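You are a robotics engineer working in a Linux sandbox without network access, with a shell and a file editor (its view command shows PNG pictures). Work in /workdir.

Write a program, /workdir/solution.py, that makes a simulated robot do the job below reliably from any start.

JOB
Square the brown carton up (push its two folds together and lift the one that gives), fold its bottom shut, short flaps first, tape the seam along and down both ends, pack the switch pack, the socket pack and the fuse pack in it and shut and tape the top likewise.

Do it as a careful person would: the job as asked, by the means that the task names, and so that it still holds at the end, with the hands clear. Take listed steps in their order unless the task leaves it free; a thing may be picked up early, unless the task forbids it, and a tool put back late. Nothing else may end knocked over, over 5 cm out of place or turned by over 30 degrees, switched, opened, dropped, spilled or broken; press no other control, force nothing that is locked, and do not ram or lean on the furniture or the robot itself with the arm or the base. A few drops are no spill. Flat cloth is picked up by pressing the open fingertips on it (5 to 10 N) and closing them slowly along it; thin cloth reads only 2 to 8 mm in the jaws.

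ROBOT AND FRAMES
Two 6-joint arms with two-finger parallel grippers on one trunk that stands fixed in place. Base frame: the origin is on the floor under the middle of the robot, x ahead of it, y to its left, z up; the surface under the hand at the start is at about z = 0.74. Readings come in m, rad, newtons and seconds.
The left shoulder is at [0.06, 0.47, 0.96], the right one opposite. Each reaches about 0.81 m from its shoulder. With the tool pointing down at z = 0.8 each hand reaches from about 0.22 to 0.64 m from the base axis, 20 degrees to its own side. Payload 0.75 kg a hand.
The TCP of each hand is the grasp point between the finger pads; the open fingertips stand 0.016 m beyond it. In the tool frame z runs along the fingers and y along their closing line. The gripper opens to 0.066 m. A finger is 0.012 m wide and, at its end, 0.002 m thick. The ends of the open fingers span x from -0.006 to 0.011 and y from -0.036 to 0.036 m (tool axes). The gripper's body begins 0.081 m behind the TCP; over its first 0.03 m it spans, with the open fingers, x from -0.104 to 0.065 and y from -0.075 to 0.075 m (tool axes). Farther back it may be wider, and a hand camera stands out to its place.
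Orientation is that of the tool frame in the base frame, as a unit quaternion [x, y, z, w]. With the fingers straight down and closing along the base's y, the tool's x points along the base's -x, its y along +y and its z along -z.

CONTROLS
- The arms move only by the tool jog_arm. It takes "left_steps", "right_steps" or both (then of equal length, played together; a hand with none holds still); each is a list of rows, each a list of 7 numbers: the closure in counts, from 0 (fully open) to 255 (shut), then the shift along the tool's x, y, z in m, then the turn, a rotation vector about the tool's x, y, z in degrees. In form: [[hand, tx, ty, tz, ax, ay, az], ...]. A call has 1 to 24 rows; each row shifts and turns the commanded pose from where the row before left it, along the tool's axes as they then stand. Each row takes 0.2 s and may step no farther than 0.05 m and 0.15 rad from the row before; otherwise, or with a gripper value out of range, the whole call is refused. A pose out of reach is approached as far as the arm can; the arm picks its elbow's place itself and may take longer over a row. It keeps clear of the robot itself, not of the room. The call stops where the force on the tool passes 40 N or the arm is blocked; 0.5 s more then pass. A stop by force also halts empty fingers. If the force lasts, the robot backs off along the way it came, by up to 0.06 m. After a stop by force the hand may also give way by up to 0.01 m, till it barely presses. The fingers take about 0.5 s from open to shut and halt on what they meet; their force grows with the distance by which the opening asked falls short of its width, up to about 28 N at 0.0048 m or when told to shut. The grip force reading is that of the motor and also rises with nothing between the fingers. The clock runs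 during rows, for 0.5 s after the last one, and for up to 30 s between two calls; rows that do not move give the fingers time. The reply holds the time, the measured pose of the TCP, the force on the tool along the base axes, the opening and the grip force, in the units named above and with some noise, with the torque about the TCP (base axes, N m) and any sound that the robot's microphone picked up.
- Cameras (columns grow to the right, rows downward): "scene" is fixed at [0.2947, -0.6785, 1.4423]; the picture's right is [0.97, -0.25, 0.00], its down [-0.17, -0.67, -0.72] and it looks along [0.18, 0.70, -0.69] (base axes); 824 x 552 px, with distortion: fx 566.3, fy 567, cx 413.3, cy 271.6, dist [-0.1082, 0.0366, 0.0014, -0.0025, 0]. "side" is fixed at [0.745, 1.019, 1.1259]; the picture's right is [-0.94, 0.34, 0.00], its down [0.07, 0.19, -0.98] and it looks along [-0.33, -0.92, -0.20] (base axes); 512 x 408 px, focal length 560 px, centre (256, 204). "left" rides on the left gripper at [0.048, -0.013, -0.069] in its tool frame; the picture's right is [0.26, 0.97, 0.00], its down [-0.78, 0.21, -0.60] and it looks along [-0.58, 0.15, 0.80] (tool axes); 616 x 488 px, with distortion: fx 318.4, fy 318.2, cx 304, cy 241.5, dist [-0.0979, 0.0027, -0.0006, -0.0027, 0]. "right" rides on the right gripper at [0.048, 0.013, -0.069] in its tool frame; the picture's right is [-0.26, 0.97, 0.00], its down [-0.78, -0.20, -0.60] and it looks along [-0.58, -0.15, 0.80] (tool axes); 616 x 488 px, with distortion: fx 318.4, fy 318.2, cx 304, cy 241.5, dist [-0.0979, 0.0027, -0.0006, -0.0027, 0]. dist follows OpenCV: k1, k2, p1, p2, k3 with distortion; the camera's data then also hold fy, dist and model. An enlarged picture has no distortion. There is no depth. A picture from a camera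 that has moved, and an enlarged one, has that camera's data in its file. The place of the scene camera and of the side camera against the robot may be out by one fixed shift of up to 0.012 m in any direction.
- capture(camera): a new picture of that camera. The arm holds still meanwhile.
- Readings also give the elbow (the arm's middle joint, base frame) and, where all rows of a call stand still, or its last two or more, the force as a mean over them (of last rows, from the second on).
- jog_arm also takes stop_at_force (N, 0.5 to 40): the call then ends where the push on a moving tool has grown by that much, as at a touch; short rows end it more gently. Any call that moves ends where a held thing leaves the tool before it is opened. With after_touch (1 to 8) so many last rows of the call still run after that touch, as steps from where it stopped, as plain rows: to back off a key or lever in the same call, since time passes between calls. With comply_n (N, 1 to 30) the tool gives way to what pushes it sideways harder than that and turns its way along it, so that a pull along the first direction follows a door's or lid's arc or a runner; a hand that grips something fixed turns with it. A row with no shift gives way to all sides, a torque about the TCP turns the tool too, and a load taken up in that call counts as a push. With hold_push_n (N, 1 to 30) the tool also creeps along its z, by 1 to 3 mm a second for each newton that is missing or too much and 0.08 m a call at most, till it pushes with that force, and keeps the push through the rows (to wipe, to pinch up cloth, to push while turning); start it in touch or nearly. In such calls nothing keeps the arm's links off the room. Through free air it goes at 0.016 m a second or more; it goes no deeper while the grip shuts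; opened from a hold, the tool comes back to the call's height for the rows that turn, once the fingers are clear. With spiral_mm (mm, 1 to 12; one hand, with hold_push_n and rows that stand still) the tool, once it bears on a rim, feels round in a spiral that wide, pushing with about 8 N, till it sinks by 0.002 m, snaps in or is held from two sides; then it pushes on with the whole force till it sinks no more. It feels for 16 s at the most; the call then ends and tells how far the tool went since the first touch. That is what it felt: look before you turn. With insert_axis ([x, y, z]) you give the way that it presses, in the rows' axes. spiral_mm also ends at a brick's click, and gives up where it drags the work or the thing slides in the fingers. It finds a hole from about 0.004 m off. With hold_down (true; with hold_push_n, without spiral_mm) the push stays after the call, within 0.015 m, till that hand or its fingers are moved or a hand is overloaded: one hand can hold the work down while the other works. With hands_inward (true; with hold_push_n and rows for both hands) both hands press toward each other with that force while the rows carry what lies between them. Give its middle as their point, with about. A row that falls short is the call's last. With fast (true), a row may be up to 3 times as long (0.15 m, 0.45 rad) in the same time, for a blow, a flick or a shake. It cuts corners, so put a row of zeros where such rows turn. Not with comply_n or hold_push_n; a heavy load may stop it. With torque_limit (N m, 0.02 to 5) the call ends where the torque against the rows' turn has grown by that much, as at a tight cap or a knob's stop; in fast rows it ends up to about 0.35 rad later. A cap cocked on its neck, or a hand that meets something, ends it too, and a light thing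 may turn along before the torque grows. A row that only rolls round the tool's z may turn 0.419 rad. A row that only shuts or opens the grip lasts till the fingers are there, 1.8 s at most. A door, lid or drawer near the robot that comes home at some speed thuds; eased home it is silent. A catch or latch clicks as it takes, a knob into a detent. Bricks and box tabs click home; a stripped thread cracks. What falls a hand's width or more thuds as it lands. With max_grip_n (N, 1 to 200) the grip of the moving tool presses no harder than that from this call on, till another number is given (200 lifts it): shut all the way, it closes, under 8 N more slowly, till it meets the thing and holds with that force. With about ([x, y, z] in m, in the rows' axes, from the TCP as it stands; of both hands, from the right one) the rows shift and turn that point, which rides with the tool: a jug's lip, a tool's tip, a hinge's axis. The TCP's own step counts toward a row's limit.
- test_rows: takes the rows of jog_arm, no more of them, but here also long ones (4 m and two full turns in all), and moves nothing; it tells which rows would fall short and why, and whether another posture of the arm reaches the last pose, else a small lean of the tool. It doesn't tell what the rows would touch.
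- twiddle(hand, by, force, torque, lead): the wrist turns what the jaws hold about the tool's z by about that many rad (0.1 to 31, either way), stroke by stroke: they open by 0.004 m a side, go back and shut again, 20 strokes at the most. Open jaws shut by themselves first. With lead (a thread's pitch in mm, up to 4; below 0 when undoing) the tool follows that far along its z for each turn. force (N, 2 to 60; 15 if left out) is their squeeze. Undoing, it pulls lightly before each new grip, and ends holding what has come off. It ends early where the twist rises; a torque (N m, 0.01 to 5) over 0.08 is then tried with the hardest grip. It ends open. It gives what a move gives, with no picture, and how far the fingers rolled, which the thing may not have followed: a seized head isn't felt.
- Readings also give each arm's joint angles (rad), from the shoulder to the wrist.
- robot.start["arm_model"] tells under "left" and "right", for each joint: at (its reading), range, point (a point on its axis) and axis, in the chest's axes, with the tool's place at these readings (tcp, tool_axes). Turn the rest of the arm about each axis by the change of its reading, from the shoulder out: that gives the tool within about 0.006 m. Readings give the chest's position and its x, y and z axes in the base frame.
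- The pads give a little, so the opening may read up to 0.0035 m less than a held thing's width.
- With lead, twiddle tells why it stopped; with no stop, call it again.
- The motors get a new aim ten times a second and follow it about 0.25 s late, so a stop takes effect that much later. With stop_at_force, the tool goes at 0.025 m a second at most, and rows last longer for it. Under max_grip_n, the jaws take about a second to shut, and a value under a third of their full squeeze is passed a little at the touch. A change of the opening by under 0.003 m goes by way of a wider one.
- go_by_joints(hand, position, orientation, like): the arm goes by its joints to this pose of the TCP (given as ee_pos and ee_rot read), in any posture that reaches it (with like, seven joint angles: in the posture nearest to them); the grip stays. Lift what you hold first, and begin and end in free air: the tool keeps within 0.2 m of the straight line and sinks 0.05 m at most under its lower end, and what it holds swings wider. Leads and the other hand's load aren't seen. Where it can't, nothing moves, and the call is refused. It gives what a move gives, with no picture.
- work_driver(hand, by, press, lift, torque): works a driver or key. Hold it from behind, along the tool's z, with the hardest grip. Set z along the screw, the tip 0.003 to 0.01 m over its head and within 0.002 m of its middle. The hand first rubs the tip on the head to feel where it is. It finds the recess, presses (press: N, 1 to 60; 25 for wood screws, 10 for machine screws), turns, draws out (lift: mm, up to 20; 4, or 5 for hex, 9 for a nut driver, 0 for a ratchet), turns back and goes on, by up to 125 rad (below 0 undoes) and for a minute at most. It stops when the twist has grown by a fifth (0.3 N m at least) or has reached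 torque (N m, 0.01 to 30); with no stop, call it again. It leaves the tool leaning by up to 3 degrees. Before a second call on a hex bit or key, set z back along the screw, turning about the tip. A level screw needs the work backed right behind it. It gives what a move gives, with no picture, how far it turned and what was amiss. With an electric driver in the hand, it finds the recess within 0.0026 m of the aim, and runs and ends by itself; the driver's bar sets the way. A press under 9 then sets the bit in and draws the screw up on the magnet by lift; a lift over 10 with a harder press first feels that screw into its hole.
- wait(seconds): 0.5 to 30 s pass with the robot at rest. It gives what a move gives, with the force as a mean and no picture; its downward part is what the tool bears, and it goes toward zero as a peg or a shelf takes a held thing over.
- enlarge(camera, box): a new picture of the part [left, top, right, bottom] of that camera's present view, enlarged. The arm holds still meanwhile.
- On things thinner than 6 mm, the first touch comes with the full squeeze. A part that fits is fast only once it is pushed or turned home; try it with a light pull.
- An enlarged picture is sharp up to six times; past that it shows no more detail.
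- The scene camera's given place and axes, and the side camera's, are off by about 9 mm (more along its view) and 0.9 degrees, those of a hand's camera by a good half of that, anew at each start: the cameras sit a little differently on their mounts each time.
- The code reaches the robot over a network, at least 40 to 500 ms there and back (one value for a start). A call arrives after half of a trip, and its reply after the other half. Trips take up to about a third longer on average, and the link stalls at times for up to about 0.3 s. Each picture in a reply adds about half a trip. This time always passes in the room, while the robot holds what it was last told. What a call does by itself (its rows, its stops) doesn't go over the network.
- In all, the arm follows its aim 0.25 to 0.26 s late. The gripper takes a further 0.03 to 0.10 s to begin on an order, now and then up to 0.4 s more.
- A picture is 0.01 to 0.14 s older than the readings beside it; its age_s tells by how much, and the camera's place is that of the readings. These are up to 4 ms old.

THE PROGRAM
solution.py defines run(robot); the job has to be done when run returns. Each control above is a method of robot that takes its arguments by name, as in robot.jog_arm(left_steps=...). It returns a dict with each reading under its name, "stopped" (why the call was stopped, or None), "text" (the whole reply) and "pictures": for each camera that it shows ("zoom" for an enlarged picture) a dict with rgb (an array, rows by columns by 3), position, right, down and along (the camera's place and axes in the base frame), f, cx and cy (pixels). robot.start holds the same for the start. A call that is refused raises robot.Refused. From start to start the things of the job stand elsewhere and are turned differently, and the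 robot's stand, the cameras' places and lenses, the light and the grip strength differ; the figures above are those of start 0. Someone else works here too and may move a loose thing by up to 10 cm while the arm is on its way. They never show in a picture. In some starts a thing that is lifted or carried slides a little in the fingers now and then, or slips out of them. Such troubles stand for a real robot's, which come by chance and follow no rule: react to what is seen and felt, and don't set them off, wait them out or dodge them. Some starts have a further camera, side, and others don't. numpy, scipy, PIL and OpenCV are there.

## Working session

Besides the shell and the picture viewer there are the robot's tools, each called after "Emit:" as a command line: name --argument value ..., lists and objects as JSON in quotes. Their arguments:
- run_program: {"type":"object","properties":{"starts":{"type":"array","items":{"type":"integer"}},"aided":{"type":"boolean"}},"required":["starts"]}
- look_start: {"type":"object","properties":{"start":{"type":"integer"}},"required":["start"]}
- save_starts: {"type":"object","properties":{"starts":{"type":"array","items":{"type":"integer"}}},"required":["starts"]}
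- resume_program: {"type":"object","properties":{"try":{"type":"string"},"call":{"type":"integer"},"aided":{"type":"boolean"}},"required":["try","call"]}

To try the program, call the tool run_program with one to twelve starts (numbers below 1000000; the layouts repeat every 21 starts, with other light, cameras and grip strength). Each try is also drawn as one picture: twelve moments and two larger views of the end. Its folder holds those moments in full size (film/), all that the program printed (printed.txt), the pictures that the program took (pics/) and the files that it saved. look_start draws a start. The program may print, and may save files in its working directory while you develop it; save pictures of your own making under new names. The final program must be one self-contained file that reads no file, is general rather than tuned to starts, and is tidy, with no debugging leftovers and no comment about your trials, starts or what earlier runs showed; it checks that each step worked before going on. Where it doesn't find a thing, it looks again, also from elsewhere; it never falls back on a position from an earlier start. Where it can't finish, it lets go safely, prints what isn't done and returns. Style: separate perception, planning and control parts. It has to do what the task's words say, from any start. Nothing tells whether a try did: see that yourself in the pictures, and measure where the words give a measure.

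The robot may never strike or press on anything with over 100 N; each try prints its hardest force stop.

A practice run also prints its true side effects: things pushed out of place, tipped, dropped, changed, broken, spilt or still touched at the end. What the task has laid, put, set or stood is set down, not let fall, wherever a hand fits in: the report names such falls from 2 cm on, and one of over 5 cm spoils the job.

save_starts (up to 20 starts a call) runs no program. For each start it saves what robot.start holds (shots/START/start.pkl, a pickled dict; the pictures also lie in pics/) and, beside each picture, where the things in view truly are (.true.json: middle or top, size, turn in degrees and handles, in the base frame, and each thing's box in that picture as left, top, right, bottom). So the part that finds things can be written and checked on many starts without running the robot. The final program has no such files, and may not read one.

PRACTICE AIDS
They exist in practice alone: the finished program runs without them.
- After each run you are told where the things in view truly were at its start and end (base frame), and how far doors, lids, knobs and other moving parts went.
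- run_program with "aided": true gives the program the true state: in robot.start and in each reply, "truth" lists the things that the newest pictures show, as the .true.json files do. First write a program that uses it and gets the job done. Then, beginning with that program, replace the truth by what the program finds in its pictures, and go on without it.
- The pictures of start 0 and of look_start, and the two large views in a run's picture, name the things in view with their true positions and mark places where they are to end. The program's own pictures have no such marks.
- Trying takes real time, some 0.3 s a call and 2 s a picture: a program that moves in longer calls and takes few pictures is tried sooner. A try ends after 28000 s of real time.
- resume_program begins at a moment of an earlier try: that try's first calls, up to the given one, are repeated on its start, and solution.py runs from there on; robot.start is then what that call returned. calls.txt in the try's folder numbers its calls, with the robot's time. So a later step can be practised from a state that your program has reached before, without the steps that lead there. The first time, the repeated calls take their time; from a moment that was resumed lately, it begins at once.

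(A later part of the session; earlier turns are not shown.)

```bash
cd /workdir && cat src/p9_job.py | head -420
```

```text
# ======================================================================================
# The job
# ======================================================================================

CLAMPING, DRAGGING = 6, 9                        # newtons
CREASING = 8                                     # seconds that a crease is held for it to set


def stage(plans, index, shifts=None):
    """The poses of one stage for each hand."""
    return {hand: [(point + (shifts or {}).get(hand, 0), tool) for point, tool in plan.stages[index]]
            for hand, plan in plans.items()}


class Job:
    """The steps of the job. Each looks before it acts, checks its result and tries again if need be."""

    def __init__(self, robot):
        self.scene, self.control = Scene(), Control(robot)
        self.arms, self.planner = self.control.arms, Planner(self.control, self.scene)
        self.mover = Mover(self.control, self.planner)
        self.eyes = Eyes(self.control, self.mover, self.scene)
        self.work = WORK
        self.lead = np.zeros(3)                  # how far the gun is told off its way to keep on it
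        self.way_off = None                      # by which the left hand leaves the carton, while it holds it
        self.set_down = None                     # lays down what a hand holds, if one does

    def steps(self):
        return [("look the table over", self.eyes.survey),
                ("square the carton up", self.square),
                ("stand the carton bottom up", lambda: self.turn_over(-90)),
                ("fold the bottom shut", self.fold_bottom),
                ("tape the bottom", self.tape),
                ("stand the carton on its bottom", lambda: self.turn_over(180)),
                ("open the top flaps wide", self.splay),
                *[(f"pack the {name}", lambda name=name: self.pack(name)) for name in PACK_SIZES],
                ("fold the top shut", self.fold_top),
                ("tape the top", self.tape)]

    # ---------------------------------------------------------------- shared parts

    def best(self, hand, plans, without=(), touch=(), opening=OPEN, least=-0.004):
        """The best of the plans that leave room, or None."""
        ranked = self.planner.rank(hand, plans, self.scene.boxes(without), opening, touch)
        return next((plan for plan in ranked if plan.room > least), None)

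    def both(self, make, without, touch, openings, least=-0.004):
        """The best plans for the two hands together."""
        self.control.opening.update(zip(HANDS, openings))
        boxes = self.scene.boxes(without)
        return self.planner.pair({hand: self.planner.rank(hand, make(self.arms[hand]), boxes, touch=touch)
                                  for hand in HANDS}, least)

    def begin(self, plans):
        self.mover.reach_both({hand: plan.path[0] for hand, plan in plans.items()})

    def begin_alone(self, hand, plan, allowed=None):
        """Bring a hand to the start of its plan, with the other one out of the plan's way."""
        partner = self.control.aim[other(hand)]
        if self.planner.clearance(hand, plan.path, [], touch=("table",), partner=partner).min() < 0.02:
            self.mover.park(other(hand))
        self.mover.reach(hand, plan.path[0], allowed)

    # ---------------------------------------------------------------- making room

    def slide(self, hand, plan):
        self.control.opening[hand] = plan.label
        self.begin_alone(hand, plan)
        (start, _), (end, tool) = plan.stages[1] + plan.stages[2]
        self.mover.follow({hand: [(start + 0.006 * Z, plan.stages[1][0][1])]}, 0.015)
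        self.mover.follow({hand: plan.stages[1]}, 0.003, 2, push={hand: -DRAGGING * Z})
        way = (end - start) / max(np.linalg.norm(end - start), 0.01)
        self.mover.follow({hand: plan.stages[2]}, 0.008, 2, push={hand: DRAGGING * (0.35 * way - Z)})
        self.mover.follow({hand: plan.stages[3]}, 0.008)

    def slides(self, pack, zone):
        """Ways to slide a pack to a better place, the best first: the hand, its plan and the pack there."""
        places, badness = pack_places(self.scene, pack, zone, self.work, self.arms["left"].shoulder)
        moves = places - places[0]
        cost = badness + 0.1 * np.linalg.norm(moves[:, :2], axis=1) + np.abs(moves[:, 2]) / 9000
        cost[~moves.any(1) | (badness > max(0.7 * badness[0], badness[0] - 0.015))] = np.inf
        reached = np.array([stretch(places, self.arms[hand].shoulder) < 0.03 for hand in HANDS])
        cost = np.where(reached & reached[:, :1], cost, np.inf)
        for _ in range(40):
            side, index = np.unravel_index(cost.argmin(), cost.shape)
            if np.isinf(cost[side, index]):
                return
            plans = sliding_plans(places[0], places[index], pack.size[2] * Z, pack.size)
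            plan = self.best(HANDS[side], plans, touch=(pack.name,), least=0.002)
            if plan is not None:
                yield HANDS[side], plan, Pack(pack.name, *places[index], pack.size)
            cost[side, (np.abs(places - places[index]) < (0.035, 0.035, 40)).all(1)] = np.inf

    def slide_pack(self, name, zone, suits=lambda pack: True):
        """Slide a pack to a better place, one that suits if there is any. Returns whether it could."""
        chosen = None
        for option in itertools.islice(self.slides(self.scene.packs[name], zone), 6):
            if suits(option[2]):
                chosen = option
                break
            chosen = chosen or option
        if chosen:
            hand, plan, goal = chosen
            self.slide(hand, plan)
            self.eyes.find_pack(goal, hand)
        return bool(chosen)

    def clear(self, zone, gather=False):
        """Slide the packs out of a zone and, if asked, into the left hand's reach."""
        slides = dict.fromkeys(self.scene.packs, 3)
        while True:
            far = {name: stretch(pack.centre, self.arms["left"].shoulder) for name, pack in self.scene.packs.items()}
            relay = [RELAY] if gather and max(far.values()) > 0.03 else []
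            zones = {name: zone + (relay if far[name] < 0 else []) for name in sorted(far, key=far.get, reverse=True)}
            astray = [name for name in zones if pack_gap(self.scene.packs[name], zones[name]) < 0 or gather and far[name] > 0]
            moved = next((name for name in astray if slides[name] and self.slide_pack(name, zones[name])), None)
            if moved is None:
                return
            slides[moved] -= 1

    def make_room(self):
        """Slide the packs and the flat carton till the hands have room at both folds."""
        for _ in range(4):
            flat, goal = self.scene.carton, squaring_place(self.scene, self.arms["left"].shoulder)
            halfway = replace(flat, x=(flat.x + goal.x) / 2, y=(flat.y + goal.y) / 2, yaw=(flat.yaw + goal.yaw) / 2)
            self.clear(squaring_zone(goal) + [halfway.ground()] + work_zone(self.work), gather=True)
            if np.linalg.norm(goal.centre - flat.centre) < 0.005 and goal.yaw == flat.yaw:
                return
            plans = sliding_plans((flat.x, flat.y, flat.yaw), (goal.x, goal.y, goal.yaw), vec(-0.04, 0, 0.0125), (1, 1))
            options = [(plan, hand) for hand in HANDS if (plan := self.best(hand, plans, touch=("carton", "table")))]
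            if not options:
                return
            plan, hand = max(options, key=lambda option: option[0].score)
            self.slide(hand, plan)
            self.eyes.find_carton(goal, [flat])

    # ---------------------------------------------------------------- squaring and turning

    def square(self):
        self.work = work_place(self.scene)
        for force, wider in ((22, 0), (25, 0.003), (25, -0.003), (28, 0), (28, 0.005), (28, -0.005), (28, 0.002)):
            if self.scene.carton.corner < 10:
                self.make_room()
            before = self.scene.carton
            opened = self.push_folds(force if before.corner < 10 else 6, wider)
            likely = [before, with_corner(before, 55)]
            carton = self.eyes.find_carton(with_corner(before, 92, SQUARING_SLIDE * (before.corner < 10)) if opened else before,
                                           likely)
            if abs(carton.corner - 90) < 9:
                return
        raise Failure("the carton does not stay square")

    def push_folds(self, force, wider):
        """Open the carton past square and hold it there. Returns whether it gave."""
        control, mover, carton = self.control, self.mover, self.scene.carton
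        plans = self.both(lambda arm: squaring_plans(arm, carton), ("carton",), ("table",),
                          (SQUARING_OPENINGS["left"], SQUARING_OPENINGS["right"] + wider), -0.005)
        left_down = {"left": -4 * Z}
        down = {**left_down, "right": -4 * Z * (carton.corner < 10)}
        above, beside, touching, seated = ({hand: [plan.stages[index][k]] for hand, plan in plans.items()}
                                           for index, k in ((1, 0), (1, 1), (2, 0), (2, 1)))

        def span():
            return np.linalg.norm(control.pose("left")[0] - control.pose("right")[0])

        self.begin(plans)
        mover.follow(above, 0.015)
        mover.follow(beside, 0.003)
        stopped = (mover.follow(touching, 0.002, squeeze=3) or mover.follow(seated, hold=2, push=down, squeeze=4)
                   or mover.follow(seated, hold=3, push=down, squeeze=force))
        flat = span()
        stopped = (stopped or mover.follow(stage(plans, 3), 0.003, push=left_down, squeeze=force)
                   or mover.follow(stage(plans, 4), 0.005, push=left_down, squeeze=min(force, 10)))
        if stopped or carton.corner < 10 and flat - span() < 0.005:
            mover.follow(above, 0.005)
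            mover.follow(stage(plans, 0), 0.015)
            return False
        if not mover.follow(stage(plans, 5), 0.005, squeeze=4):
            mover.follow(stage(plans, 6), 0.006)
        mover.shift("left", 0.1 * Z - 0.04 * carton.axes[:, 0])
        for _ in range(6):
            if control.shortfall("right")[2] < -0.005 or mover.shift("right", -0.008 * Z, 0.004):
                break
        control.wait(CREASING)
        mover.shift("right", 0.13 * Z + 0.06 * carton.axes[:, 0], 0.01)
        return True

    def turn_over(self, roll):
        """Roll the carton about its length between both hands and set it down at the work place."""
        for _ in range(3):
            self.clear(work_zone(self.work))
            carton = self.scene.carton
            flaps = (carton.lower, carton.upper) if roll == 180 else (carton.upper, carton.lower)
            goal = replace(self.work, upper=flaps[0], lower=flaps[1], corner=90 if roll == 180 else carton.corner)
            self.carry(carton, goal, {roll, -roll} if roll == 180 else {roll})
            carton = self.eyes.find_carton(goal)
            if np.linalg.norm(carton.centre - goal.centre) < 0.025 and abs(carton.yaw - goal.yaw) < 8:
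                return
            roll = 0

    def carry(self, carton, goal, rolls):
        options = []
        for roll in rolls:
            try:
                options.append(self.both(lambda arm: turning_plans(arm, carton, goal, roll), ("carton",), (),
                                         (0, OPEN), -0.008))
            except Failure:
                continue
        if not options:
            raise Failure("the hands cannot turn the carton over")
        plans, follow = max(options, key=lambda both: sum(plan.score for plan in both.values())), self.mover.follow
        self.begin(plans)
        follow(stage(plans, 1))
        follow(stage(plans, 2), 0.004)
        follow(stage(plans, 2), hold=4, squeeze=CLAMPING)
        follow(stage(plans, 3), 0.02, squeeze=CLAMPING)
        follow(stage(plans, 4), 0.006, squeeze=CLAMPING)
        self.scene.carton = goal
        follow(stage(plans, 5), 0.005)
        follow(stage(plans, 6))

    # ---------------------------------------------------------------- flaps

    def swing(self, long, goal, rest, hold=CREASING):
        """Swing the short or the long flaps to an angle and see where they come to rest."""
        carton, sides = self.scene.carton, (2, 3) if long else (0, 1)
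        plans = self.both(lambda arm: flap_plans(arm, carton, long, goal), [f"carton upper flap {k}" for k in sides],
                          ("carton", *PACK_SIZES), (0, 0), -0.012)
        self.begin(plans)
        self.mover.follow(stage(plans, 1), 0.012)
        through = self.mover.insist(stage(plans, 2))
        if through:
            self.control.wait(hold)
        self.mover.follow(stage(plans, 3 if through else 1), 0.015)
        if not through:
            self.mover.follow(stage(plans, 0), 0.015)
        upper = [rest if k in sides else max(angle, 86) if long and goal > 0 else angle
                 for k, angle in enumerate(carton.upper)]
        return self.eyes.find_carton(replace(carton, upper=tuple(upper)), [carton]).upper

    def fold_bottom(self):
        for _ in range(4):
            flaps = self.swing(False, 158, 88)
            if min(flaps[:2]) > 76 and min(self.swing(True, 94, 53, 5)[2:]) > 40:
                return
        raise Failure("the bottom flaps do not stay folded")

    def splay(self):
        for long, goal, rest, enough in ((False, -105, -60, -45), (True, -58, -32, -20)):
            for _ in range(2):
                if max(self.swing(long, goal, rest, 6)[2 * long:2 * long + 2]) < enough:
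                    break

    def fold_top(self):
        """The packs keep the short flaps from being creased, so they are held till a long one lies on them."""
        for _ in range(4):
            if min(self.scene.carton.upper[:2]) < 50:
                self.swing(False, 104, 60)
            if min(self.scene.carton.upper[:2]) < 76:
                self.tuck()
            if min(self.scene.carton.upper[:2]) >= 76 and min(self.swing(True, 94, 53, 5)[2:]) > 35:
                return
        raise Failure("the top flaps do not stay folded")

    def tuck(self):
        carton, follow = self.scene.carton, self.mover.follow
        plans = self.both(lambda arm: tucking_plans(arm, carton), [f"carton upper flap {k}" for k in (0, 1, 3)],
                          ("carton", *PACK_SIZES), (0, OPEN), -0.015)
        self.begin(plans)
        follow(stage(plans, 1), 0.012)
        follow(stage(plans, 2), 0.006)
        for pose, opening in zip(plans["right"].stages[3], TUCKING_OPENINGS):
            self.control.opening["right"] = opening
            follow({"right": [pose]}, 0.005)
        self.control.wait(CREASING)
        self.control.opening["right"] = OPEN
        follow(stage(plans, 4), 0.012)
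        self.eyes.find_carton(replace(carton, upper=(86, 86, carton.upper[2], 35)), [carton])

    # ---------------------------------------------------------------- packing

    def packing_plans(self, pack):
        """The best grip for which the left hand can both pick the pack up and put it in, with its plan."""
        best, slots = None, pack_slots(self.scene, pack)
        for grip, cost in pack_grips(pack):
            pick = self.best("left", [picking_plan(pack, grip)], (pack.name,), ("table",), least=0)
            place = pick and self.placing(pack, slots, grip)
            if place and (best is None or pick.score + place.score - cost > best[0]):
                best = pick.score + place.score - cost, grip, pick
        return best and best[1:]

    def placing(self, pack, slots, grip):
        plans = [placing_plan(self.scene.carton, slot, grip) for slot in slots]
        return self.best("left", plans, (pack.name, "carton upper flap 0"), (*PACK_SIZES, "table", "carton lower"),
                         pack.size[1], -0.006)

    def pack(self, name):
        for _ in range(8):
            pack = self.eyes.find_pack(self.scene.packs[name], nearer_hand(self.arms, self.scene.packs[name].centre))
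            if is_inside(self.scene.carton, pack):
                return
            found = self.packing_plans(pack)
            if found is None:
                if not self.slide_pack(name, [], self.packing_plans):
                    break
                continue
            try:
                self.put_in(pack, *found)
            except Slip:
                self.release("left")
        raise Failure(f"the {name} is not in the carton")

    def take_up(self, hand, plan, width, force):
        """Shut the hand on a thing. Returns whether it has it; if not, the hand has gone up again."""
        self.control.grip(hand, 0, max_grip_n=force)
        if abs(self.control.width(hand) - width) < 0.005:
            return True
        self.control.grip(hand, OPEN)
        self.mover.follow({hand: plan.stages[0]})
        return False

    def release(self, hand):
        self.arms[hand].held, self.arms[hand].load, self.set_down = np.zeros((0, 4)), (0.0, np.zeros(3)), None
        self.control.grip(hand, OPEN)

    def check_hold(self, hand, width):
        if abs(self.control.width(hand) - width) > 0.008:
            raise Slip(f"the {hand} hand lost what it held")

    def lay_back(self, hand, plan, index, allowed=None):
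        """Put what the hand holds back where the plan's stage of that index took it."""
        self.begin_alone(hand, replace(plan, path=plan.path[::-1]), allowed)
        (point, tool), = plan.stages[index]
        self.mover.follow({hand: [(point + 0.025 * Z, tool)]}, 0.015)
        self.mover.follow({hand: [(point, tool)]}, 0.005)
        self.release(hand)
        self.mover.follow({hand: plan.stages[0]}, 0.015)

    def put_in(self, pack, grip, pick):
        control, mover, scene, eyes = self.control, self.mover, self.scene, self.eyes
        control.opening["left"] = OPEN
        self.begin_alone("left", pick)
        mover.follow({"left": pick.stages[1]}, 0.008)
        if not self.take_up("left", pick, pack.size[1], 200):
            return
        self.arms["left"].held, self.set_down = grip.spheres(pack.spheres()), lambda: self.lay_back("left", pick, 1)
        del scene.packs[pack.name]
        try:
            mover.follow({"left": pick.stages[2]}, 0.01)
            self.check_hold("left", pack.size[1])
            place = self.placing(pack, pack_slots(scene, pack), grip)
            self.begin_alone("left", place)
            self.check_hold("left", pack.size[1])
            views = eyes.look(["right"], scene.carton.at(0, 0, 0.1), 0.33, 35)
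            body = [Box(pack.name, np.zeros(3), np.eye(3), np.array(pack.size) / 2)]
            grip = eyes.find_held("left", grip, body, pack.name, views) or grip
            eyes.find_carton(scene.carton, hands=["right"], views=views)
            slot = min(pack_slots(scene, pack), key=lambda own: abs(wrap(own.yaw - place.label.yaw)))
            place, pack = placing_plan(scene.carton, slot, grip), slot
            mover.follow({"left": place.stages[0] + place.stages[1]}, 0.008)
            mover.follow({"left": place.stages[2]}, 0.004)
        finally:
            scene.packs[pack.name] = pack
        self.release("left")
        mover.follow({"left": place.stages[3]}, 0.012)

    # ---------------------------------------------------------------- taping

    def tape(self):
        home = self.eyes.find_gun()
        for _ in range(4):
            try:
                grip = self.take_gun(home)
                taped = self.lay_tape(grip) or self.lay_tape(grip)
                self.set_down()
            except Slip:
                self.release("right")
                self.scene.gun, taped = home, False
            shut = replace(self.scene.carton, upper=SHUT_FLAPS)
            if min(self.eyes.find_carton(shut, [replace(shut, upper=(90, 90, 52, 52))]).upper[2:]) > 80 and taped:
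                return
            self.eyes.find_gun()
        raise Failure("the tape does not run over the whole seam")

    def level(self, grip):
        """Tells whether the gun never hangs with its upper side down on a path, which it would slip from."""
        return lambda path: (self.arms["right"].pose(path)[1] @ grip.axes.T)[:, 2, 2].min() > -0.25

    def take_gun(self, home):
        """Pick the gun up. Returns the grip."""
        for _ in range(4):
            plan = self.best("right", gun_plans(self.scene.gun), ("gun handle",), ("table",), least=-0.012)
            if plan is None:
                break
            self.control.opening["right"] = OPEN
            self.begin_alone("right", plan)
            self.mover.follow({"right": plan.stages[1]})
            self.mover.follow({"right": plan.stages[2]}, 0.008)
            if self.take_up("right", plan, 0.022, 200):
                def put_back():
                    self.lay_back("right", back, 2, self.level(grip))
                    self.scene.gun = home

                grip, arm = plan.label, self.arms["right"]
                back = self.best("right", gun_plans(home, grip), ("gun",), ("table",), least=-0.012) or plan
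                arm.held, arm.load = grip.spheres(GUN_SPHERES), (GUN_MASS, grip.in_tool(GUN_BALANCE))
                self.scene.gun, self.set_down = None, put_back
                self.mover.follow({"right": plan.stages[3]}, 0.012)
                self.check_hold("right", 0.022)
                return grip
            self.eyes.find_gun()
        raise Failure("the tape gun cannot be picked up")

    def hold_carton(self, astride):
        """The left hand presses on the shut flaps."""
        self.control.opening["left"] = OPEN if astride else 0
        plan = self.best("left", holding_plans(self.arms["left"], self.scene.carton, astride), ("carton upper",),
                         ("carton", *PACK_SIZES), least=-0.03)
```

```bash
cd /workdir && sed -n 420,520p src/p9_job.py; cat src/p5_moves.py
```

```text
                         ("carton", *PACK_SIZES), least=-0.03)
        if plan is None:
            raise Failure("the left hand cannot hold the carton")
        self.mover.reach("left", plan.path[0])
        self.mover.follow({"left": plan.stages[1]}, 0.012)
        self.way_off = plan.stages[2]

    def let_go_of_carton(self):
        if self.way_off:
            self.mover.follow({"left": self.way_off}, 0.012)
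            self.mover.park("left")
        self.way_off = None

    def roller(self, grip, pose):
        """The roller's place along the seam, across it and over it, when the fingertips have that pose."""
        carton, (centre, axes) = self.scene.carton, grip.carried(*pose)
        return (centre + axes @ ROLLER - carton.at(0, 0, SHUT)) @ carton.axes

    def roll(self, poses, grip, step=0.004):
        """Roll the gun through the poses, keeping the roller on the seam. Returns the rips heard."""
        control, heard = self.control, len(self.control.sounds)
        for point, tool in poses:
            stopped = self.mover.follow({"right": [(point + self.scene.carton.axes @ self.lead, tool)]}, step)
            self.check_hold("right", 0.022)
            along, across, _ = self.roller(grip, control.pose("right"))
            if stopped or abs(along - self.roller(grip, (point, tool))[0]) > 0.036:
                raise Snag("the gun is held up")
            self.lead[1] = np.clip(self.lead[1] - 0.6 * across, -0.015, 0.015)
        return control.sounds[heard:].count("rip")

    def lay_tape(self, grip):
        """Bring the gun to the seam, see how it sits and run a strip. Returns whether all of the strip took."""
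        scene, eyes = self.scene, self.eyes
        plan = self.best("right", [taping_plan(scene.carton, grip)], ("carton", *PACK_SIZES), ("table",), 0.022, -0.02)
        if plan is None:
            raise Failure("the gun cannot reach the seam")
        self.begin_alone("right", plan, self.level(grip))
        self.check_hold("right", 0.022)
        views = []
        for slope in (30, 50):
            views += eyes.look(["left"], scene.carton.at(0.12, 0, SHUT + 0.06), 0.38, slope, views)
        grip = eyes.find_held("right", grip, GUN_PARTS, "gun", views) or grip
        carton = eyes.find_carton(scene.carton, [replace(scene.carton, upper=(90, 90, 52, 52))], ["left"], views)
        self.hold_carton(astride=True)
        try:
            return self.run_strip(dict(zip(TAPING, taping_plan(carton, grip).stages)), grip)
        except Snag:
            along, _, height = self.roller(grip, self.control.pose("right"))
            self.control.take_over("right")
            self.mover.shift("right", 0.1 * along * carton.axes[:, 0] + 0.01 * Z, 0.005)
            self.mover.shift("right", (0.1 - height) * Z, 0.01)
            return False
        finally:
            self.let_go_of_carton()

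    def run_strip(self, way, grip):
        """Up one end, along the seam and down the other end. The tape rips off its roll wherever it takes."""
        self.lead = np.zeros(3)
        self.roll(way["beside"], grip, 0.015)
        first = self.roll(way["up"] + way["over"], grip)
        while self.roller(grip, self.control.pose("right"))[0] > HALF_LENGTH + 0.003 and self.lead[2] < 0.012:
            self.lead[2] += 0.003
            first += self.roll(way["over"], grip)
        self.lead[2] = max(self.lead[2] - 0.003, 0)
        top = self.roll(way["on"], grip)
        if top < 2:
            raise Snag("the tape does not take")
        self.scene.carton = replace(self.scene.carton, upper=SHUT_FLAPS)
        self.let_go_of_carton()
        top += self.roll(way["along"], grip)
        self.hold_carton(astride=False)
        last = self.roll(way["down"], grip, 0.003)
        heard = len(self.control.sounds)
        self.roll(way["cut"], grip, 0.005)
        return first >= 2 and last >= 2 and first + top + last >= 13 and "snap" in self.control.sounds[heard:]

    # ---------------------------------------------------------------- ending

    def withdraw(self):
        """Lay down what is held and take both hands clear."""
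        try:
            if self.set_down is not None:
                self.set_down()
        finally:
            for hand in HANDS:
                self.mover.park(hand)


def run(robot):
    job = Job(robot)
    steps = job.steps()
    try:
        while steps:
            steps[0][1]()
            steps.pop(0)
    except (Failure, robot.Refused) as trouble:
        print(f"Stopped: {trouble}. Not done: {'; '.join(name for name, _ in steps)}.")
    try:
        job.withdraw()
    except (Failure, robot.Refused) as trouble:
        print(f"The hands could not be cleared: {trouble}.")


# ======================================================================================
# Planning: where things go
# ======================================================================================

DOWN = np.diag([-1.0, 1.0, -1.0])
WORK = Carton(0.38, -0.09, -42, lying=False, corner=90)    # both hands reach all sides of it here
RELAY = block("relay", (0.49, -0.05, 0), (0.6, 0.07, 1))    # where the right hand leaves a pack for the left
LANE = 0.33                                      # how far from the flat carton's middle the hands reach out low
PACKING_LEAN = {"switch pack": 30, "socket pack": 30, "fuse pack": 10}


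def outline(half):
    """Points round a rectangle, at a height at which the packs and the gun are met."""
    return Box("", vec(0, 0, 0), np.eye(3), vec(*half[:2], 0)).edges(0.012)[0][::2] * vec(*half[:2], 0) + 0.765 * Z


def laid(points, places):
    """The points moved to each place (x, y, yaw)."""
    turned = points @ np.swapaxes(axis_turns(2, np.radians(places[..., 2])), -1, -2)
    return turned + (places * vec(1, 1, 0))[..., None, :]


def gap(points, boxes):
    return np.min([box.distance(points).min(-1) for box in boxes] + [np.ones(points.shape[:-2])], axis=0)


def pack_gap(pack, boxes):
    return gap(laid(outline(np.array(pack.size) / 2), vec(pack.x, pack.y, pack.yaw)), boxes)


def stretch(points, shoulder):
    """How far points on the table lie beyond the place where that shoulder's hand can surely slide things."""
    return np.linalg.norm(points[..., :2] - shoulder[:2], axis=-1) - 0.69


def is_inside(carton, pack):
    return carton.ground().distance(pack.centre) < -0.02


def nearer_hand(arms, point):
    """The hand that is to look at a point: the left one, unless it lies well to the right."""
    left, right = (np.linalg.norm(arms[hand].shoulder - point) for hand in HANDS)
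    return "left" if left < right + 0.1 else "right"


def with_corner(carton, corner, slid=0.0):
    """The lying carton opened to another angle, its left fold having slid by so much."""
    x, y, _ = carton.centre + (0.075 * (cos(corner) - cos(carton.corner)) + slid) * carton.axes[:, 0]
    return replace(carton, x=x, y=y, corner=corner)


def work_place(scene):
    """Where the carton is to stand: as near to the best place as the gun leaves room."""
    def room(carton):
        ground = carton.ground()
        return min(gap(laid(outline(ground.half), vec(carton.x, carton.y, carton.yaw)), scene.gun.boxes()), 0.07)
    return max((replace(WORK, y=WORK.y + shift) for shift in (0, 0.01, 0.02, 0.03, 0.04)), key=room)


def work_zone(work):
    """The ground that the standing carton and the hands at its ends take."""
    ground = work.ground()
    return [ground.grown(0.03), ground.grown(vec(0.075, -0.025, 0))]


def squaring_zone(flat):
    """The ground that the flat carton and the hands at its folds take."""
    ground = flat.ground()
    lane = block("lane", (-LANE, -0.022, -1), (LANE, 0.022, 1))
    return [ground.grown(0.012), lane.placed(ground.centre, ground.axes)]


def squaring_place(scene, shoulder):
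    """The place for the flat carton that leaves room at both folds and needs the least to be moved.

    If the carton is moved at all, it is to end with some room to spare. A pack that lies
    out of the left shoulder's reach has to be able to pass behind it.
    """
    farthest = 0.46 if all(stretch(pack.centre, shoulder) < 0.03 for pack in scene.packs.values()) else 0.385
    flat, fixed, options = scene.carton, scene.gun.boxes() + scene.fixtures + [PLATFORM], []
    shifts = np.array([[dx, dy, 0] for dx, dy in itertools.product(np.linspace(-0.14, 0.14, 29), repeat=2)])
    for yaw in {flat.yaw, -78, -90, -102}:
        turned = replace(flat, yaw=yaw)
        places = vec(flat.x, flat.y, yaw) + shifts
        rim = laid(outline(flat.ground().half), places)
        lane = laid(outline((LANE, 0.015)), places)
        moved = np.linalg.norm(shifts, axis=1) + abs(yaw - flat.yaw) / 1000
        spare = 0.01 * (moved > 1e-6)
        faults = np.array([0.006 - gap(rim, fixed), 0.012 - gap(lane, fixed), 0.19 - rim[..., 0].min(-1),
                           -0.05 - scene.on_table(rim).min(-1), places[:, 0] - farthest, -0.235 - places[:, 1]])
        cost = 30 * np.maximum(faults + spare, 0).sum(0) + moved + 6 * spare + (yaw > -72)
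        for pack in scene.packs.values():
            points = laid(outline(np.array(pack.size) / 2), vec(pack.x, pack.y, pack.yaw)) - shifts[:, None]
            cost += 0.07 * (gap(points, squaring_zone(turned)) < spare)
        options.append((cost.min(), *places[cost.argmin()]))
    _, x, y, yaw = min(options)
    return replace(flat, x=x, y=y, yaw=yaw)


def pack_places(scene, pack, zone, work, shoulder):
    """Places to which a pack can slide, with how bad each is: in the zone, or awkward to pack from.

    The first one is where it lies now.
    """
    steps = np.linspace(-0.18, 0.18, 25)
    moves = np.array([(0, 0, 0), *itertools.product(steps, steps, range(-90, 91, 15))])
    start, rim = vec(pack.x, pack.y, pack.yaw), outline(np.array(pack.size) / 2)
    others = [box for own in scene.packs.values() if own.name != pack.name for box in own.boxes()]
    solid = others + scene.gun.boxes() + scene.fixtures + [scene.carton.ground(), PLATFORM]
    for share in (1, 0.75, 0.5, 0.3, 0.15):
        points = laid(rim, start + share * moves)
        free = gap(points, solid) >= min(0.012 * share, gap(laid(rim, start), solid) - 0.001)
        borne = scene.on_table(points).min(-1) >= (0.008 if share == 1 else -0.02)
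        moves = moves[free & borne | ~moves.any(1)]
    places = start + moves
    points, lean = laid(rim, places), PACKING_LEAN[pack.name]
    wrists = laid((HAND + TIP[2]) * np.array([[sign * sin(lean), 0, cos(lean)] for sign in (1, -1)]), places)
    reach = np.linalg.norm(wrists + 0.755 * Z - shoulder, axis=-1).min(-1)
    awkward = np.maximum([reach - 0.555, 0.025 - gap(points, others), 0.1 - gap(points, [work.ground()]),
                          0.25 - points[..., 0].min(-1)], 0).sum(0)
    return places, 10 * np.maximum(0.014 - gap(points, zone), 0) + np.where(stretch(places, shoulder) < 0.005, awkward, 0.3)


# ======================================================================================
# Planning: the hands' moves for each step
# ======================================================================================

def sliding_plans(thing, goal, spot, size):
    """Press the open fingertips on a spot of a thing's top and slide it. Labels are openings."""
    plans = []
    for bearing, lean in itertools.product(range(0, 360, 30), (-36, -27, -15, 0, 15, 27, 36)):
        chord = min(size[0] / max(abs(sin(bearing)), 0.01), size[1] / max(abs(cos(bearing)), 0.01))
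        grip = Grip(spot + TIP_WIDTH / 2 * abs(sin(lean)) * Z, turn(Z, bearing) @ turn(Y, -lean) @ DOWN)
        (start, tool), (end, end_tool) = (grip.on(vec(x, y, TABLE), turn(Z, yaw)) for x, y, yaw in (thing, goal))
        opening = min(OPEN, chord - 0.026)
        plans.append(Plan([[(start + 0.06 * Z, tool)], [(start, tool)], [(end, end_tool)], [(end + 0.06 * Z, end_tool)]],
                          abs(lean) / 100 + 20 * (OPEN - opening), opening))
    return plans


# The carton only gives if each fold is pushed at the height of its crease. With the rear finger on
# the table, the leaning hand's opening sets the height of the front one.
SQUARING_OPENINGS = {"left": 0.0, "right": 0.009}
SQUARING = [(5, 9, 13), (20, 30), (40, 55, 70, 90, 105)]     # angles of the walls, stage by stage
SQUARING_SLIDE = 0.05                            # the left fold comes in by this much, away from the packs


def squaring_plans(arm, carton):
    """Fingertips push the two folds together, and the right one lifts its fold past square.

    Stages: over the fold, beside it, against it, those of SQUARING, and the left hand's retreat.
    """
    u = carton.axes[:, 0]
    inward = u if arm.hand == "left" else -u
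    left = vec(carton.x, carton.y, TABLE) - (0.11 + 0.075 * cos(carton.corner)) * u
    half = SQUARING_OPENINGS[arm.hand] / 2 + TIP_THICKNESS
    plans = []
    for sign, aside in itertools.product((1, -1), (0, -15, 15) if arm.hand == "left" else (0,)):
        def pose(angle, past=0.002, up=0.0):
            angle = max(angle, carton.corner)
            fold = left + (carton.corner < 10) * np.interp(angle, (30, 70), (0, 1)) * (SQUARING_SLIDE * u + 0.002 * Z)
            if arm.hand == "left":
                lean = np.interp(angle, (30, 80), (30, 48))
                tool = turn(u, aside * min((lean - 30) / 10, 1)) @ frame(pointing((u, lean)), sign * u)
            else:
                fold = fold + 0.22 * u + 0.15 * (cos(angle) * u + sin(angle - 2) * Z)
                tool = frame(pointing((-u, 30)), sign * u)
            point = fold + (past - half * cos(30)) * inward + (half * sin(30) + up) * Z
            return point, arm.within_reach(point, tool)

        ends = [(0, 0), (-0.025, 0.008), (-0.055, 0.035)] if arm.hand == "left" else [(0.014, -0.012), *[(0.02, -0.022)] * 2]
        plans.append(Plan([[pose(0, -0.012, 0.06)], [pose(0, -0.012, 0.008), pose(0, -0.008, 0.002)],
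                           [pose(0, up=0.0015), pose(0)], *[[pose(angle) for angle in angles] for angles in SQUARING],
                           [pose(105, past, up) for past, up in ends]], abs(aside) / 40))
    return plans


def turning_plans(arm, carton, goal, roll):
    """Three fingertips clamp the end walls, lift the carton, roll it and set it down.

    The right hand is open and rolls; the left one is shut and serves as a pivot.
    Stages: above, beside, touching, carrying, setting down, letting go, away.
    """
    spot = 0.01 * (Y if carton.lying else -Z if roll else 0 * Z)
    level = turn(Z, -carton.yaw) @ carton.axes
    high, bearing = vec(goal.x - 0.005, goal.y + 0.005, 0.95), -70
    if arm.hand == "left":
        inward, twists, tilts = X, (0, 180, 25, 155, 205, 335), itertools.product((30, 42), (30, 42))
    else:
        inward, twists = -X, [k + twist for k in (0, 180) for twist in (0, -25, 25, -50, 50)]
        tilts = itertools.product((-42, -28, 28, 42), (-45, -30, 30, 45))
    plans = []
    for (first, last), twist in itertools.product(tilts, twists):
        def pose(centre, yaw, rolled, tilt, apart=HALF_LENGTH + BOARD / 2):
            axes = turn(Z, yaw) @ turn(X, rolled) @ level
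            tool = (turn(Z, yaw) if arm.hand == "left" else axes) @ turn(X, twist) @ frame(inward, Y)
            normal, way = tool[:, 2], -np.sign(np.cross(tool[:, 1], tool[:, 2])[2]) if arm.hand == "left" else 1
            tool = tool @ turn(Y, way * tilt)
            point = centre + axes @ spot - apart * normal
            point = point - TIP_WIDTH / 2 * np.clip(3 * tool[:, 0] @ normal, -1, 1) * tool[:, 0]
            return point, arm.within_reach(point, tool) if apart > 0.12 or arm.hand == "left" else tool

        start, end = (carton.centre, carton.yaw, 0), (goal.centre, goal.yaw, roll)
        carry = [pose(carton.centre + 0.035 * Z, *start[1:], first)]
        carry += [pose(high, bearing, roll * share, 30 if arm.hand == "left" else (first + share * (last - first)) / 2)
                  for share in np.linspace(0, 1, abs(roll) // 30 + 1) if roll]
        plans.append(Plan([[pose(carton.centre + 0.12 * Z, *start[1:], first, 0.145)], [pose(*start, first, 0.131)],
                           [pose(*start, first)], carry + [pose(goal.centre + 0.04 * Z, *end[1:], last)],
                           [pose(goal.centre - 0.002 * Z, *end[1:], last)], [pose(*end, last, 0.135)],
                           [pose(goal.centre + 0.13 * Z, *end[1:], last, 0.15)]],
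                          (abs(wrap(twist, 180)) + abs(first) + abs(last)) / 200))
    return plans


def flap_plans(arm, carton, long, goal):
    """Shut fingers swing two facing flaps to the goal angle, pushing against each other.

    Stages: above, beside the flap, swinging, away.
    """
    side = (3 if arm.hand == "left" else 2) if long else (0 if arm.hand == "left" else 1)
    hinge, start = carton.hinge(side)[0], carton.upper[side]
    inward = unit(carton.hinge(side ^ 1)[0] - hinge)
    way = 1 if goal > 0 else -1
    if way < 0:
        leans = (-90, 0), (25, 20)
    else:
        leans = ((-30, 25, 92), (35, 30, 40)) if long else ((-60, 0, 60, 120, 158), (42, 27, 22, 13, 5))
    sweep = np.linspace(min(start, goal - 20) if way > 0 else start, goal, 9)
    if long and arm.hand == "left":
        aside = (25, 38, 0), (15, 30, 0), (10, 15, 0.3)
    else:
        aside = (0, 0, 0), (8, 0, 0.2), *([(8, -12, 0.4), (8, 12, 0.4)] if long else [])
    plans = []
    for sign, (upright, along, cost) in itertools.product((1, -1), aside):
        def pose(angle, radius=None):
            radius = radius or np.interp(angle, (25, 82) if long else (110, 158), (0.057, 0.047))
            point = hinge + radius * (cos(angle) * Z + sin(angle) * inward)
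            point = point + way * BOARD * (sin(angle) * Z - cos(angle) * inward)
            slant = pointing((inward, np.interp(angle, *leans) - upright), (carton.axes[:, 0], along))
            return point, arm.within_reach(point, frame(slant, sign * inward))

        before = sweep[0] - way * 20
        away = [pose(0.65 * goal, 0.062 if long else 0.057), pose(0.35 * goal, 0.075)] if way > 0 else [pose(0.6 * goal, 0.09)]
        plans.append(Plan([[pose(np.clip(before + way * 8, -70, 20), 0.125)], [pose(before)],
                           [pose(angle) for angle in sweep], away + [pose(way * 10, 0.135)]], cost))
    return plans


TUCKING_OPENINGS = (OPEN, OPEN, 0.054, 0.042)


def tucking_plans(arm, carton):
    """Both short flaps are held down while the right hand's outer finger folds the far long flap on to them.

    Stages: above, over the flap, holding it down, folding, away.
    """
    u, w, _ = carton.axes.T
    plans = []
    for sign, lean in itertools.product((1, -1), (10, 20, 30)):
        def left(height):
            point = carton.at(-0.062, -0.02, SHORT_HINGE + height)
            return point, arm.within_reach(point, frame(pointing((u, lean + 15)), sign * w))

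        def right(across, height, tilt, opening=OPEN, back=0.0):
            tool = turn(u, tilt) @ frame(pointing((-u, lean)), sign * w)
            inner = carton.at(0.064, across, SHORT_HINGE + height) - back * tool[:, 2]
            point = inner + sign * opening / 2 * tool[:, 1]
            return point, arm.within_reach(point, tool)

        if arm.hand == "left":
            stages = [[left(0.11)], [left(0.06)], [left(0.035), left(-0.003)], [left(-0.003)] * 4, [left(0.03), left(0.12)]]
        else:
            stages = [[right(0.062, 0.11, 8)], [right(0.062, 0.05, 8)], [right(0.036, 0.04, 5), right(0.032, -0.016, 3)],
                      [right(0.03, -0.016, *own) for own in zip((20, 40, 40, 40), TUCKING_OPENINGS)],
                      [right(0.025, -0.005, 40, back=0.045), right(0.025, 0.02, 30, back=0.11)]]
        plans.append(Plan(stages, abs(lean - 20) / 50))
    return plans


def pack_grips(pack):
    """Grips across a pack, leaning along it. Each comes with a cost."""
    for end, roll, lean, shift in itertools.product((0, 180), (0, 180), (0, 8, 16, 24, 30, 36), (0, 0.015, 0.028)):
        if shift < pack.size[0] / 4:
            point = turn(Z, end) @ vec(-shift, 0, 0.013 - pack.size[2] / 2)
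            yield Grip(point, turn(Z, end) @ turn(Y, -lean) @ DOWN @ turn(Z, roll)), 15 * shift + lean / 200


def pack_slots(scene, pack):
    """Where a pack may go: the two large ones stacked at one end of the floor, the small one at the other."""
    carton, floor = scene.carton, TABLE + 2 * BOARD
    if pack.name == "fuse pack":
        places = [(along, yaw, floor) for along, yaw in ((-0.06, 0), (-0.06, 180), (-0.058, 90), (-0.058, -90))]
    else:
        foot = floor + (pack.name == "socket pack") * PACK_SIZES["switch pack"][2]
        places = [(0.047, yaw, foot) for yaw in (0, 180)]
    return [replace(pack, x=carton.at(along, 0, 0)[0], y=carton.at(along, 0, 0)[1], yaw=carton.yaw + yaw, foot=foot)
            for along, yaw, foot in places]


def picking_plan(pack, grip):
    point, tool = grip.on(pack.centre, pack.axes)
    return Plan([[(point + 0.06 * Z, tool)], [(point, tool)], [(point + 0.07 * Z, tool)]])


def placing_plan(carton, slot, grip):
    """Stages: over the carton, low inside it, set down, away."""
    point, tool = grip.on(slot.centre, slot.axes)
    aside = carton.axes[:, 0] * (-0.009 if slot.name != "fuse pack" else 0)
    over = aside + (0.925 - slot.foot) * Z
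    return Plan([[(point + over, tool)], [(point + aside + 0.006 * Z, tool)],
                 [(point + 0.005 * Z, tool), (point - 0.002 * Z, tool)], [(point + over - 0.03 * Z, tool)]], label=slot)


def gun_plans(gun, given=None):
    """The hand slants along the handle, so that the handle's end bears on the palm. Labels are grips."""
    plans = []
    for askew in (0, -2, 2, -4, 4, -7, 7):
        axes = turn(Z, askew) @ turn(Y, -46) @ np.diag([1.0, -1.0, -1.0])
        grip = given or Grip(vec(0.0455, 0, 0.003) + axes @ TIP, axes)
        point, tool = grip.on(gun.centre, gun.axes)
        plans.append(Plan([[(point + 0.1 * Z, tool)], [(point + 0.03 * Z, tool)], [(point, tool)],
                           [(point + 0.12 * Z, tool)]], abs(askew) / 10, grip))
    return plans


# The roller's way: along the seam, over the shut flaps, and the gun's pitch. It is told into the
# card by as much as makes the soft arm press.
TAPING = {"ready": [(0.16, 0.03, 85)],
          "beside": [(0.14, -0.052, 85)] * 2,
          "up": [(0.1, -0.052, 85), (0.1, -0.03, 85), (0.1, -0.008, 85), (0.102, 0.002, 85)],
          "over": [(0.103, 0.009, 85)],
          "on": [(0.1, 0.003, 83), (0.085, 0.003, 77), (0.07, 0.002, 72), (0.05, 0.002, 70), (0.03, 0.002, 70)],
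          "along": [(0, 0.001, 65), (-0.03, 0, 60), (-0.06, -0.001, 52), (-0.09, -0.003, 45), (-0.105, -0.003, 42)],
          "down": [(-0.116, -0.001, 40), (-0.12, -0.01, 38), (-0.105, -0.02, 36), (-0.1, -0.03, 35), (-0.1, -0.045, 35),
                   (-0.1, -0.06, 35)],
          "cut": [(-0.11, -0.06, 62), (-0.155, -0.045, 62), (-0.15, 0.08, 72)]}


def taping_plan(carton, grip):
    """The stages are those of TAPING."""
    def pose(along, height, pitch):
        axes = carton.axes @ turn(Y, pitch) @ turn(X, 90)
        return grip.on(carton.at(along, 0, SHUT + height) - axes @ ROLLER, axes)
    return Plan([[pose(*step) for step in stage] for stage in TAPING.values()])


def holding_plans(arm, carton, astride):
    """The left hand holds the carton down: astride the seam at its end, or beside the tape in its middle."""
    u, w, _ = carton.axes.T
    point = carton.at(-0.075, 0, SHUT - 0.02) if astride else carton.at(0.02, 0.055, SHUT - 0.025)
    plans = []
    for sign in (1, -1):
        tool = frame(pointing((u, 48)), sign * w) if astride else frame(pointing((u, 35), (-w, 25)), sign * u)
        tool = arm.within_reach(point, tool)
        plans.append(Plan([[(point + 0.095 * Z, tool)], [(point, tool)],
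                           [(point + 0.04 * Z, tool), (point + 0.09 * Z - 0.07 * tool[:, 2], tool)]]))
    return plans
```

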